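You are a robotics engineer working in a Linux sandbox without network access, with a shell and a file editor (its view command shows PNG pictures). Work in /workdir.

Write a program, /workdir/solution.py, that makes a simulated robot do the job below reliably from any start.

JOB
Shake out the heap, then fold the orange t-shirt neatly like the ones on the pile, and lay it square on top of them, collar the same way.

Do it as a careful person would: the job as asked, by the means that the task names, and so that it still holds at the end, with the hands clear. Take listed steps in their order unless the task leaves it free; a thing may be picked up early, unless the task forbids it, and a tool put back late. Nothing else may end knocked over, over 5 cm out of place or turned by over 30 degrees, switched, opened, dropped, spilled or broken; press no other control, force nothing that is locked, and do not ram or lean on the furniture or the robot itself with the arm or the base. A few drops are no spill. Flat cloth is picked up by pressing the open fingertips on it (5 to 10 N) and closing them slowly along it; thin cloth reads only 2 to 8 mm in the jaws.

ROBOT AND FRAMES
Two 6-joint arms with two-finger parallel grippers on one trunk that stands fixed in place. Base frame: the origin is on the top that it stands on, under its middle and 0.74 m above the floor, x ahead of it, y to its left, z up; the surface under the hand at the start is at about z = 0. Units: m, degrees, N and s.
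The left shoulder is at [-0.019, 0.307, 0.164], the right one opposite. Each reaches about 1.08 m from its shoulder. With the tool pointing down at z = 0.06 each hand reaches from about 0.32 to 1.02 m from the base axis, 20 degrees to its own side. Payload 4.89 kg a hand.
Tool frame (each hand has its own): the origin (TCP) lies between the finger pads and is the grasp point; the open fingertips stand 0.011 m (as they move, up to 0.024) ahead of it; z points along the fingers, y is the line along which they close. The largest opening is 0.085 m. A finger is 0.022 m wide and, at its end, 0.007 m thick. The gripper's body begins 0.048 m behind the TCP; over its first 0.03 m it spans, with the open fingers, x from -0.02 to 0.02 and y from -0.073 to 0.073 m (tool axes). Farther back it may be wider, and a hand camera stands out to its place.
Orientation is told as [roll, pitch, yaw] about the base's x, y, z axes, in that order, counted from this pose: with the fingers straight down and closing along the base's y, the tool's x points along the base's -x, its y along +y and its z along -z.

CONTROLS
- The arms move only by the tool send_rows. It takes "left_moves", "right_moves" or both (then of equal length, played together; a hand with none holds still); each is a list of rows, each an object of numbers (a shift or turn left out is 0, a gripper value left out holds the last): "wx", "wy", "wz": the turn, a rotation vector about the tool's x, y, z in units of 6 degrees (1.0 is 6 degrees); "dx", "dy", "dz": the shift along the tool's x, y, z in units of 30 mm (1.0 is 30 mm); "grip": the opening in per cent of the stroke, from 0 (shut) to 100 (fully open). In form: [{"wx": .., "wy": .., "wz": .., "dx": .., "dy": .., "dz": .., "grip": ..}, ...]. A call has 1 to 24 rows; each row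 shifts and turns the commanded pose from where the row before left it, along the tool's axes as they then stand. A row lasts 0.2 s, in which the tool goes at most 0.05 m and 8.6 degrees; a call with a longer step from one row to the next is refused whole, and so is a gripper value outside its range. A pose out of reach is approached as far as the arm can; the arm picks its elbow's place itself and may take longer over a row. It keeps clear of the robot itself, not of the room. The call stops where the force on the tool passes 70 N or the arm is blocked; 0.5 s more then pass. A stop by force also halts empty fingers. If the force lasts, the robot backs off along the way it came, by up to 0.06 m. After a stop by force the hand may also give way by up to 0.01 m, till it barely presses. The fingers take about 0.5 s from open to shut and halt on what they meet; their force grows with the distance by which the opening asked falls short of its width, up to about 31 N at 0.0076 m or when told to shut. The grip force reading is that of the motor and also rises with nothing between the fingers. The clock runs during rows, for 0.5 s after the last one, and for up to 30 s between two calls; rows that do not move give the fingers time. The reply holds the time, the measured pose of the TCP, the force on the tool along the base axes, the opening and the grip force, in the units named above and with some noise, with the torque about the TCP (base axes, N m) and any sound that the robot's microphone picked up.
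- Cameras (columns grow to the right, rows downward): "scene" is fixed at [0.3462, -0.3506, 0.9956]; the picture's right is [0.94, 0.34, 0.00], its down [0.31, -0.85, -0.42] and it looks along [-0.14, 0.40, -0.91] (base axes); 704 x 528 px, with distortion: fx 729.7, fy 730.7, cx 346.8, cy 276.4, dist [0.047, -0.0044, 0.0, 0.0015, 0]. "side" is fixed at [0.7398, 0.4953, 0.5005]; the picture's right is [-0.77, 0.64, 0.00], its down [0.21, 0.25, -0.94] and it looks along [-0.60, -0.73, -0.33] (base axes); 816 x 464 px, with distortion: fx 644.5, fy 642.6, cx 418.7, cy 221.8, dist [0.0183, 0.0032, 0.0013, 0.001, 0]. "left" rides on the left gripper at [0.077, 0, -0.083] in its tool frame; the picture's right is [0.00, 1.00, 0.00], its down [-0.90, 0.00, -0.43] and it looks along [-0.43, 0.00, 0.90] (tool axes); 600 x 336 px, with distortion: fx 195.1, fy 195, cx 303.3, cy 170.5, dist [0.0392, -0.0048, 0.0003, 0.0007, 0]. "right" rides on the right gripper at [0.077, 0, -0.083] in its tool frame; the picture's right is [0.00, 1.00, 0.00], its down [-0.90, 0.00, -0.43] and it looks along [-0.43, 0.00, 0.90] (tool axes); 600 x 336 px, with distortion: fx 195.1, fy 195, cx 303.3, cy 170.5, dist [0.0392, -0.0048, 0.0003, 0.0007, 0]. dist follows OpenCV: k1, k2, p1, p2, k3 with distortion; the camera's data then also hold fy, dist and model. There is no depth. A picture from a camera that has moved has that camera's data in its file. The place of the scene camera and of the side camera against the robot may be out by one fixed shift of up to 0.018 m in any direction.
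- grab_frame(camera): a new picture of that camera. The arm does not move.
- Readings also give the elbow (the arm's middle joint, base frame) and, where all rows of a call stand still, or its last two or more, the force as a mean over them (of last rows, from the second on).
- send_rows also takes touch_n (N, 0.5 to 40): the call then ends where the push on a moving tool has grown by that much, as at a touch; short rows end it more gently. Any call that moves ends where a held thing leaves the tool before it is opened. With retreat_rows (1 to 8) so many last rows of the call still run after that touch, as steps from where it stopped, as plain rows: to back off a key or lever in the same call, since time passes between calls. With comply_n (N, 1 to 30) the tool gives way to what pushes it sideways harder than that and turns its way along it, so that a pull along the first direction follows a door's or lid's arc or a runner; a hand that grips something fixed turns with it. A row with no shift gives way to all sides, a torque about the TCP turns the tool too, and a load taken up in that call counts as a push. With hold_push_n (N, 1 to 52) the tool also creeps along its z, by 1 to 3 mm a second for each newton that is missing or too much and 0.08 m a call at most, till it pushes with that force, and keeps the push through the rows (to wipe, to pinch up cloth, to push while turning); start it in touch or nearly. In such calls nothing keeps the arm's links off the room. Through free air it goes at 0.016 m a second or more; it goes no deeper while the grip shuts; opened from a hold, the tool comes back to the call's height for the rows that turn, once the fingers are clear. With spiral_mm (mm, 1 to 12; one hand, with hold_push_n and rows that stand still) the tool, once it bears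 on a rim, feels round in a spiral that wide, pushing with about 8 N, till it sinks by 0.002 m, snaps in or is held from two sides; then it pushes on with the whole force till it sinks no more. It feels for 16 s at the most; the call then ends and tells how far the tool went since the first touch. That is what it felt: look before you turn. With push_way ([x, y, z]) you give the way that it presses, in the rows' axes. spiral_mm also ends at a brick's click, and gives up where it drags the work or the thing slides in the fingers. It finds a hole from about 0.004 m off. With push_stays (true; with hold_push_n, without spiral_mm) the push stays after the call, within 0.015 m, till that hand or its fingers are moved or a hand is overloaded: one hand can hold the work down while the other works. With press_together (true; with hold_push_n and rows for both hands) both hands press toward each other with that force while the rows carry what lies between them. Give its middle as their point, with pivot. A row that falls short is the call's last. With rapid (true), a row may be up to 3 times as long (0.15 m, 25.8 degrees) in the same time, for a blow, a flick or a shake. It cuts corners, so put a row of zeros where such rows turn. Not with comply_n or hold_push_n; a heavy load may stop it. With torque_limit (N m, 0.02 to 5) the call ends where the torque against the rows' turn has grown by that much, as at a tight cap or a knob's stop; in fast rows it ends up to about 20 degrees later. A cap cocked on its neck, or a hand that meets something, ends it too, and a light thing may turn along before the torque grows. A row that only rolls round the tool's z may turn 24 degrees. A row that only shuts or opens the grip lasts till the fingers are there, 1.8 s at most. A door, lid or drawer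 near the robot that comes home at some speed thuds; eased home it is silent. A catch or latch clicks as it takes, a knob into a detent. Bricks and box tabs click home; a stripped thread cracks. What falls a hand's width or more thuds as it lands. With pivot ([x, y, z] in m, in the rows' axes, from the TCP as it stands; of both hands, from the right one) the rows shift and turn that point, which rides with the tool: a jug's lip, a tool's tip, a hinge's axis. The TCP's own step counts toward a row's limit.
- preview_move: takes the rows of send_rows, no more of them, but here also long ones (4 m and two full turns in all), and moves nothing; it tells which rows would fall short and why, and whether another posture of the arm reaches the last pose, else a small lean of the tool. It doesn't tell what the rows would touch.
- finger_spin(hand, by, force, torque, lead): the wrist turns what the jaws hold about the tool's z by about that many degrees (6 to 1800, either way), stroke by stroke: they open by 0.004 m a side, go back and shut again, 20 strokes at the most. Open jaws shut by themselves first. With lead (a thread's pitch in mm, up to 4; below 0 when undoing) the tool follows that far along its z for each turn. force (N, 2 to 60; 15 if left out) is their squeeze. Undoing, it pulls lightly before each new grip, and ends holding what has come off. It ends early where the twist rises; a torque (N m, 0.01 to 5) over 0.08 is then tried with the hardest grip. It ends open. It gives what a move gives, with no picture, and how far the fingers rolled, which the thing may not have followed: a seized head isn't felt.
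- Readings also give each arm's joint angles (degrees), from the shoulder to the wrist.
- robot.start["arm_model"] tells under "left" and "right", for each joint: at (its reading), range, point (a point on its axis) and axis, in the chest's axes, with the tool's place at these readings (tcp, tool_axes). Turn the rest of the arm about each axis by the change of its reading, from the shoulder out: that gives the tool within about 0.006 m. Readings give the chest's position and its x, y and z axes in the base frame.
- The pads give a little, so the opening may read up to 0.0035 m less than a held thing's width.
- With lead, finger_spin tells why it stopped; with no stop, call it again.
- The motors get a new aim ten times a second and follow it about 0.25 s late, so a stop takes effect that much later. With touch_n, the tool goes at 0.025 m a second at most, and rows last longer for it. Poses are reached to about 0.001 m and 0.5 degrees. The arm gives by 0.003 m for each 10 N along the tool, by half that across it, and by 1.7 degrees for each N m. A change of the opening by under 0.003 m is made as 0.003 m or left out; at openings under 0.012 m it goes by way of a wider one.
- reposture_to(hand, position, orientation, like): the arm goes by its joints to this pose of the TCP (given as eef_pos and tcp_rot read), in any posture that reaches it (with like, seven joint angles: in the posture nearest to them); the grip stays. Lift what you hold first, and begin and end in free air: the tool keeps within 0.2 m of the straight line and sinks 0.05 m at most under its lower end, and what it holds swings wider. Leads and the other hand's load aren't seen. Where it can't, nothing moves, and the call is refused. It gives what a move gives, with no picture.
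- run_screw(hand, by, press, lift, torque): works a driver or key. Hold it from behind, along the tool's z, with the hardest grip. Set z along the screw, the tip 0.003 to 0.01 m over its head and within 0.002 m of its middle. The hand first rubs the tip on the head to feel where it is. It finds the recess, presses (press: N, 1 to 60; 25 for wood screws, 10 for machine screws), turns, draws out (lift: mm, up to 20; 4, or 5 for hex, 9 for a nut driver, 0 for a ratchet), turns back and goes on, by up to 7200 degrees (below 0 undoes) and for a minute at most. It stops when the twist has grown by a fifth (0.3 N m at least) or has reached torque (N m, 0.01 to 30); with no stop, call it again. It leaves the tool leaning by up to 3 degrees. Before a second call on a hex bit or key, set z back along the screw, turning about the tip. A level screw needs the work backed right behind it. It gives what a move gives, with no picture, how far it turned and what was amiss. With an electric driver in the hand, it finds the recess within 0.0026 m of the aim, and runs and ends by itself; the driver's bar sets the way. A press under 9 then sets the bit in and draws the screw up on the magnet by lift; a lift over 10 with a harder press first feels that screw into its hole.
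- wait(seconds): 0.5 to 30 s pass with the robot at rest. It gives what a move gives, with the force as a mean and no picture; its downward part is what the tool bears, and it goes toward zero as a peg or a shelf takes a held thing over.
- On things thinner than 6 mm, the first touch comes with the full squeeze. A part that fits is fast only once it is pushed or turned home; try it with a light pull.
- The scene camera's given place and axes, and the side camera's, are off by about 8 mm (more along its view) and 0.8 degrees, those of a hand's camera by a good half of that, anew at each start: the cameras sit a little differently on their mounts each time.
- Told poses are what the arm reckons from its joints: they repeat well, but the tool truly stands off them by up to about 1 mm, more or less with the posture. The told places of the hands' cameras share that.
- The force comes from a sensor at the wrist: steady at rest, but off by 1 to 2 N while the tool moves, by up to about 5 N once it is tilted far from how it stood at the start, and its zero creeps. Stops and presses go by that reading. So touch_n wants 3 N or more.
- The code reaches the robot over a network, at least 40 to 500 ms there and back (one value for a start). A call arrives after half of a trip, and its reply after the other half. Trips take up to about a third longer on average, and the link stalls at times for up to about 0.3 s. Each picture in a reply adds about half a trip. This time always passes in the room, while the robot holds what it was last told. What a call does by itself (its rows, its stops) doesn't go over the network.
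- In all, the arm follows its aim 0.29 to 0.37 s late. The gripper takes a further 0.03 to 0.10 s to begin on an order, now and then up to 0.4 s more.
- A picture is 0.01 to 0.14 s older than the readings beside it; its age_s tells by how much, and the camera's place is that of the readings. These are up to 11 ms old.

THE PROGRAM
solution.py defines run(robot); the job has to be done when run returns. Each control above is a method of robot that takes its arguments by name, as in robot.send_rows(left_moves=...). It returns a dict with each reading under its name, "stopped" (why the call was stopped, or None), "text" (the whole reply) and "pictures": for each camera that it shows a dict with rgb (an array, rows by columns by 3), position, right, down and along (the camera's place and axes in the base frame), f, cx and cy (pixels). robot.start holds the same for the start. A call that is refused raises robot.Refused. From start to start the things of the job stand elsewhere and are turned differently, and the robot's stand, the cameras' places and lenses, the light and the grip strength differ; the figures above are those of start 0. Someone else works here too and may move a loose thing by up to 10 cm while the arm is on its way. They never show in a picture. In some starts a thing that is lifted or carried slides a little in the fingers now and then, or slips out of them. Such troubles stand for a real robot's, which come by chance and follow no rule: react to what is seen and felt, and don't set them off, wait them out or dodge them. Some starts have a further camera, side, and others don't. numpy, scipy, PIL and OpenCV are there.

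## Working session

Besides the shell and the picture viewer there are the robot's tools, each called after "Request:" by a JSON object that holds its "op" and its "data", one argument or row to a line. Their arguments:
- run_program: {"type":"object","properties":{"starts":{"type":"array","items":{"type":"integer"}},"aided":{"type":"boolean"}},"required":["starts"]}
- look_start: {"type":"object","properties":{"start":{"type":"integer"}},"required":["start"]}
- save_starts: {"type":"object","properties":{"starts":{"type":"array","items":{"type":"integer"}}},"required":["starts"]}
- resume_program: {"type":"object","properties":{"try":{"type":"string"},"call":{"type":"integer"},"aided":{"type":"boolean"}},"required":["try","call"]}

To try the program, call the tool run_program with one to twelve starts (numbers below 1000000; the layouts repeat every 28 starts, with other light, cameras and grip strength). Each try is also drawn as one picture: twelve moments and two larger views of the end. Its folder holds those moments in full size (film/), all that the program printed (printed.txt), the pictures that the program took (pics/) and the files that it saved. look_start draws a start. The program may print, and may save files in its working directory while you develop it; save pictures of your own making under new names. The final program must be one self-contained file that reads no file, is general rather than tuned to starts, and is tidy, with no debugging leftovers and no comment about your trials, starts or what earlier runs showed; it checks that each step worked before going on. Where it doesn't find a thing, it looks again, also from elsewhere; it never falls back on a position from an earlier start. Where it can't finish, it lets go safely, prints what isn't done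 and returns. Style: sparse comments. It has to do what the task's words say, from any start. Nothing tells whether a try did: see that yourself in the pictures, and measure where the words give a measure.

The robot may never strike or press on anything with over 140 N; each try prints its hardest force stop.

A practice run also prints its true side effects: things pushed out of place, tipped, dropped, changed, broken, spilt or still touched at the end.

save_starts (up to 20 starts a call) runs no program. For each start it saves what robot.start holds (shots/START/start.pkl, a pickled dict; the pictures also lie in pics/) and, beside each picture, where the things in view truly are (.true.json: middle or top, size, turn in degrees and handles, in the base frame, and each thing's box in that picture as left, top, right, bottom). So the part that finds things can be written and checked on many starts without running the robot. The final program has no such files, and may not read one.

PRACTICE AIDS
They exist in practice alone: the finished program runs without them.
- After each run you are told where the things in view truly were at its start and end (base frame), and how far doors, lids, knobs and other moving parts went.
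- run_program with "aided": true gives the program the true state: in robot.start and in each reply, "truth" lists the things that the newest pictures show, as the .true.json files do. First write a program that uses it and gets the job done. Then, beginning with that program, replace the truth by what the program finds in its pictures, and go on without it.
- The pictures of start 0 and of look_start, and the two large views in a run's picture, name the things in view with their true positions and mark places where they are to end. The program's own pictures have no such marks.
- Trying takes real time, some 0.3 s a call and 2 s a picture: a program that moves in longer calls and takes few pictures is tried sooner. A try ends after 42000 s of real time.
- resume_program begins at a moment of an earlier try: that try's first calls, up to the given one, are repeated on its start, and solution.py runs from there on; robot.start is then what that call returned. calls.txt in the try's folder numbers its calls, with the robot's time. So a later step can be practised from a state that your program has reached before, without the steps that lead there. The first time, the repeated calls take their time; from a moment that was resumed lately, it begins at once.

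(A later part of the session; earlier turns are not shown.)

View /workdir/v/a.jpg

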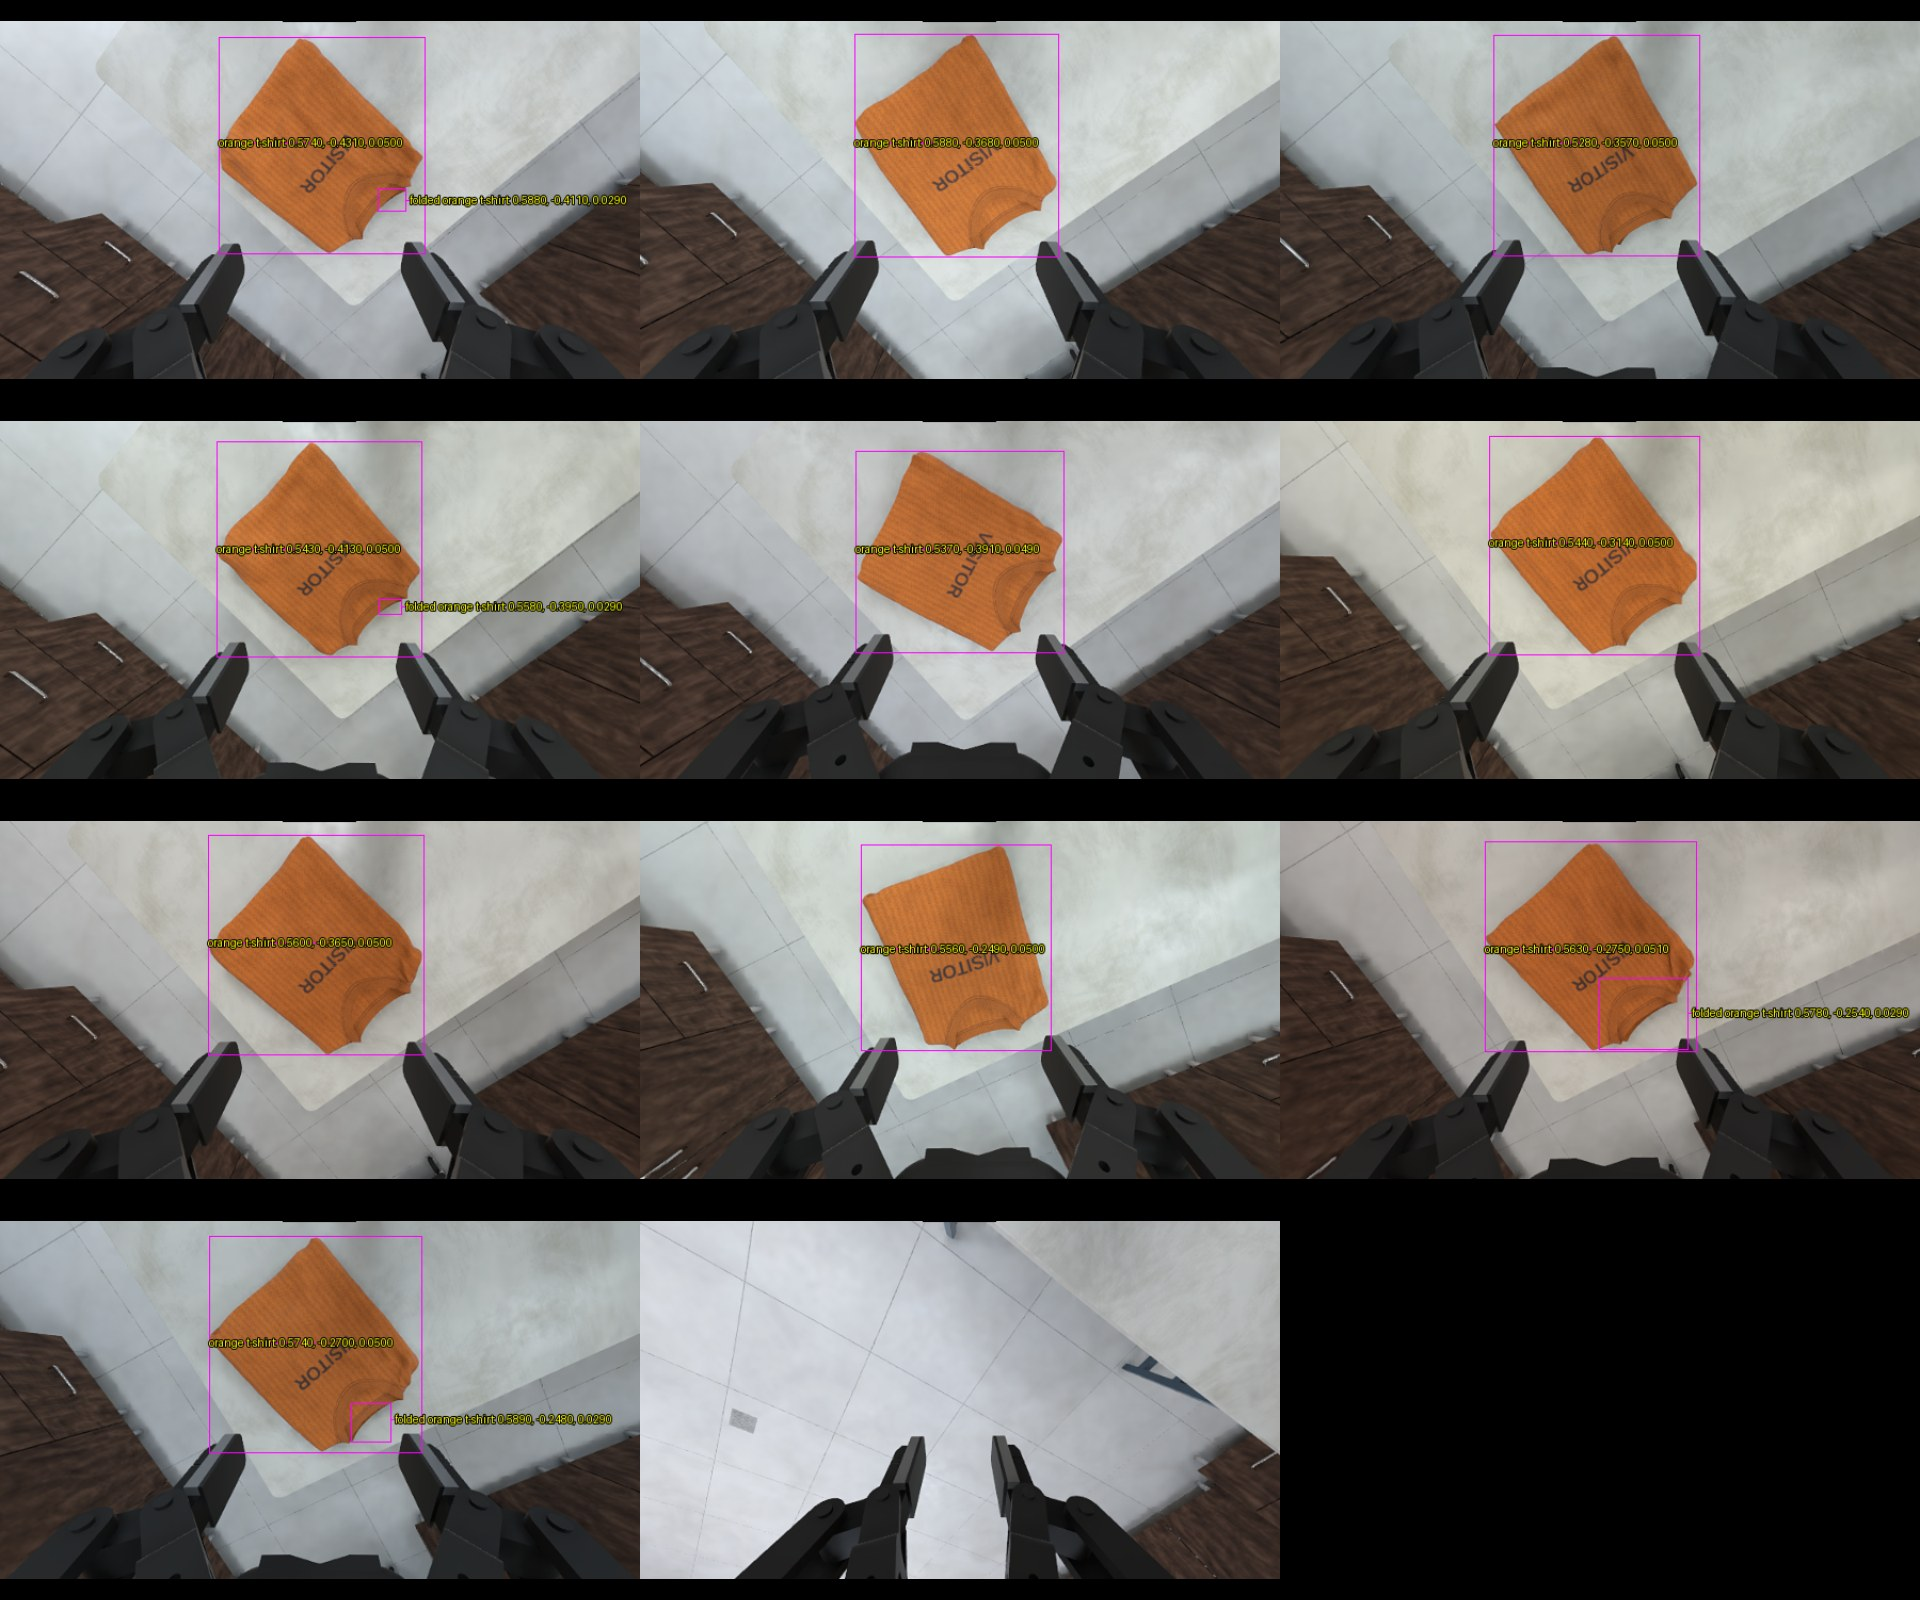

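View /workdir/runs/022_start2076/film.png

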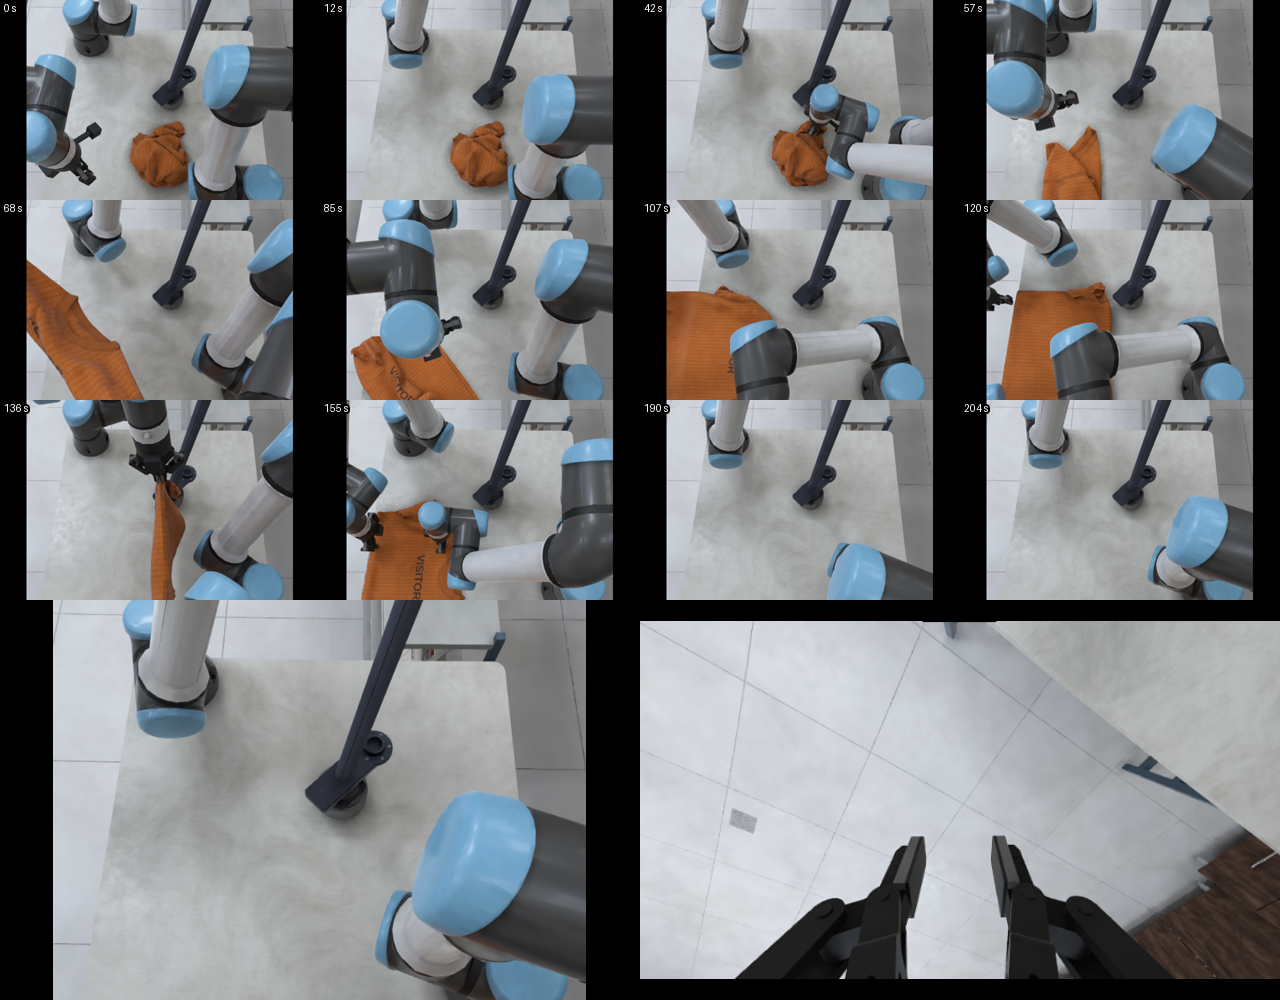

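```bash
cd /workdir && cat dev/mock.py; cat dev/u.py | head -40; cat dev/jb.py; sed -n 1,75p dev/p_kin.py; which gcc g++ clang cc; python3 -c "import numba" ; python3 -c "import mujoco"; free -g | head -2
```

```text
import pickle,sys,numpy as np
from scipy.spatial.transform import Rotation
class Mock:
    class Refused(Exception): pass
    def __init__(s,i,G):
        s.start=pickle.load(open(f'/workdir/shots/{i}/start.pkl','rb')); s.G=G
        import json
        s.start['truth']=json.load(open(f'/workdir/shots/{i}/pics/000_scene.true.json'))['things']
        s.arm={h:G['Arm'](s.start['arm_model'][h],np.array(s.start['chest position'])) for h in G['HANDS']}
        s.st=dict(s.start); s.st['text']=''
        s.hook=None
    def pose(s,h): return np.array(s.st[h+'_eef_pos']),Rotation.from_euler('xyz',s.st[h+'_tcp_rot'],degrees=True).as_matrix()@np.diag([-1.,1,-1])
    def send_rows(s,**kw):
        st=dict(s.st); k=3 if kw.get('rapid') else 1
        for h in ('left','right'):
            rows=kw.get(h+'_moves')
            if not rows: continue
            assert len(rows)<=24
            n=len(rows); p,R=s.pose(h)
            for r in rows:
                d=np.array([r.get(a,0) for a in('dx','dy','dz')])*.03; w=np.array([r.get(a,0) for a in('wx','wy','wz')])*6
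                assert np.linalg.norm(d)<=.05*k and np.linalg.norm(w)<=8.6*k,(h,d,w,k)
                p=p+R@d; R=R@Rotation.from_rotvec(w,degrees=True).as_matrix()
                q=s.arm[h].solve(p,R,0); assert q is not None,(h,p)
                if 'grip' in r:
                    assert 0<=r['grip']<=100
                    st[h+'_opening']=max(r["grip"]*.00085,.006)
            st[h+'_eef_pos']=list(p); st[h+'_tcp_rot']=list(Rotation.from_matrix(R@np.diag([-1.,1,-1])).as_euler('xyz',degrees=True)); st[h+'_joint angles']=list(np.insert(q,2,0))
        st['time_s']+=n*.2+.9; s.st=st
        if s.hook: s.hook(s)
        return s.st
    def wait(s,seconds):
        s.st=dict(s.st); s.st['time_s']+=seconds+.4; return s.st
    def grab_frame(s,camera):
        s.st['time_s']+=.6
        p=dict(s.start['pictures'][camera])
        if camera in('left','right'):
            c,R=s.pose(camera); p['position']=c+R@[.077,0,-.083]; p['right']=R@[0,1,0]; p['down']=R@[-.903,0,-.4295]; p['along']=R@[-.4295,0,.903]
        return {'pictures':{camera:p},'truth':s.st['truth']}
if __name__=='__main__':
    G={}; exec(compile(open('/workdir/solution.py').read(),'solution.py','exec'),G)
    for i in sys.argv[1:]: G['run'](Mock(int(i),G))
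import pickle,json,numpy as np,cv2,glob,os
def project(p,P):
    P=np.asarray(P,float); d=P-np.asarray(p['position'])
    z=d@np.asarray(p['along']); zz=np.where(z>1e-3,z,1e-3)
    x=d@np.asarray(p['right'])/zz; y=d@np.asarray(p['down'])/zz
    k1,k2,p1,p2,k3=p['dist']; r2=x*x+y*y
    ok=(z>1e-3)&(r2<4.0)
    f=1+k1*r2+k2*r2*r2+k3*r2**3
    u=(x*f+2*p1*x*y+p2*(r2+2*x*x))*p['f']+p['cx']; v=(y*f+p1*(r2+2*y*y)+2*p2*x*y)*p['fy']+p['cy']
    return np.where(ok,u,-1e4),np.where(ok,v,-1e4)
def ortho(p,x0=-0.6,x1=1.1,y0=-1.0,y1=1.0,res=0.003,z=0):
    xs=np.arange(x1,x0,-res); ys=np.arange(y1,y0,-res)
    X,Y=np.meshgrid(xs,ys,indexing='ij')
    u,v=project(p,np.stack([X,Y,X*0+z],-1))
    return cv2.remap(p['rgb'],u.astype('f4'),v.astype('f4'),cv2.INTER_LINEAR)
def grid(im,x0=-0.6,x1=1.1,y0=-1.0,y1=1.0,res=0.003):
    im=im.copy()
    for x in np.arange(-1,1.3,.2):
        r=int((x1-x)/res); cv2.line(im,(0,r),(im.shape[1],r),(0,200,0),1); cv2.putText(im,'%.1f'%x,(2,r-2),0,.4,(255,255,0))
    for y in np.arange(-1.2,1.3,.2):
        c=int((y1-y)/res); cv2.line(im,(c,0),(c,im.shape[0]),(0,200,0),1); cv2.putText(im,'%.1f'%y,(c+2,12),0,.4,(255,255,0))
    return im
def loadpic(f):
    p=json.load(open(f[:-4]+'.json')); p['rgb']=cv2.imread(f)[...,::-1].copy()
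    for k in ['position','right','down','along','dist']: p[k]=np.array(p[k],float)
    return p
def save(f,im): cv2.imwrite(f,im[...,::-1])
def tile(ims,n):
    h=max(i.shape[0] for i in ims); w=max(i.shape[1] for i in ims)
    o=np.zeros((h*((len(ims)+n-1)//n),w*n,3),np.uint8)
    for k,i in enumerate(ims): o[k//n*h:k//n*h+i.shape[0],k%n*w:k%n*w+i.shape[1]]=i
    return o
import re
from t8 import *
exec(open('dev/p_hand.py').read()+open('dev/p_job.py').read(),G); Job=G['Job']
def job(run,s):
    M,ps=pics(run,s); j=Job.__new__(Job); o,a,j.size,j.top=M['pile']; j.pile=Frame(o,a)
    ang,j.edge=map(float,re.search(r'edge (\S+) (\S+) top',open(f'runs/{run}_start{s}/log.txt').read()).groups())
    j.side=1 if ang>0 else -1; j.table=Frame((0,0),ang,j.side); j.middle=j.table(j.edge-.245,-.235); return j,ps
"""Shake out a t-shirt, fold it, and lay it on a pile of folded ones.

The shirt is passed from corner to corner till it hangs by its sleeves, then taken by its hem and laid print up.
Lifted by a line across it, it folds in half; lifted by a line along it and laid on the pile, both sides fold under.
"""

import contextlib
import itertools

import numpy as np
import cv2
from scipy import ndimage, optimize, stats
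from scipy.spatial.transform import Rotation

HANDS = ("left", "right")
OTHER = {"left": "right", "right": "left"}
UP = np.array([0.0, 0.0, 1.0])
TOOL_DOWN = np.diag([-1.0, 1.0, -1.0])


class Failed(Exception):
    """A step did not work out; `sleeve` tells with which hand, and on which side, to take the shirt up again."""

    def __init__(self, why, sleeve=None):
        super().__init__(why)
        self.sleeve = sleeve


class NotSeen(Failed):
    """A picture does not show what it should."""


class Missed(Failed):
    """A pinch came up empty."""


class OutOfReach(Failed):
    """The cloth does not lie where a hand can take it."""


def unit(v):
    v = np.asarray(v, float)
    return v / max(np.linalg.norm(v), 1e-9)


def at(xy, z=0.0):
    return np.array([xy[0], xy[1], z], float)


def heading(degrees):
    return np.array([np.cos(np.radians(degrees)), np.sin(np.radians(degrees)), 0.0])


def bearing(v):
    return np.degrees(np.arctan2(v[1], v[0]))


def wrapped(degrees, around=0.0):
    return (degrees - around + 180) % 360 - 180 + around


def spin(axis, degrees):
    return Rotation.from_rotvec(unit(axis) * np.radians(degrees)).as_matrix()


def turn_between(a, b):
    return np.degrees(np.arccos(np.clip((np.trace(a.T @ b) - 1) / 2, -1, 1)))


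def down(yaw):
    return spin(UP, yaw) @ TOOL_DOWN


def blend(a, b, t):
    turn = Rotation.from_matrix(a[1].T @ b[1]).as_rotvec()
               total        used        free      shared  buff/cache   available
Mem:               3           0           3           0           0           3which: no gcc in (/usr/local/sbin:/usr/local/bin:/usr/sbin:/usr/bin:/sbin:/bin)
which: no g++ in (/usr/local/sbin:/usr/local/bin:/usr/sbin:/usr/bin:/sbin:/bin)
which: no clang in (/usr/local/sbin:/usr/local/bin:/usr/sbin:/usr/bin:/sbin:/bin)
which: no cc in (/usr/local/sbin:/usr/local/bin:/usr/sbin:/usr/bin:/sbin:/bin)
Traceback (most recent call last):
  File "<string>", line 1, in <module>
    import numba
ModuleNotFoundError: No module named 'numba'
```

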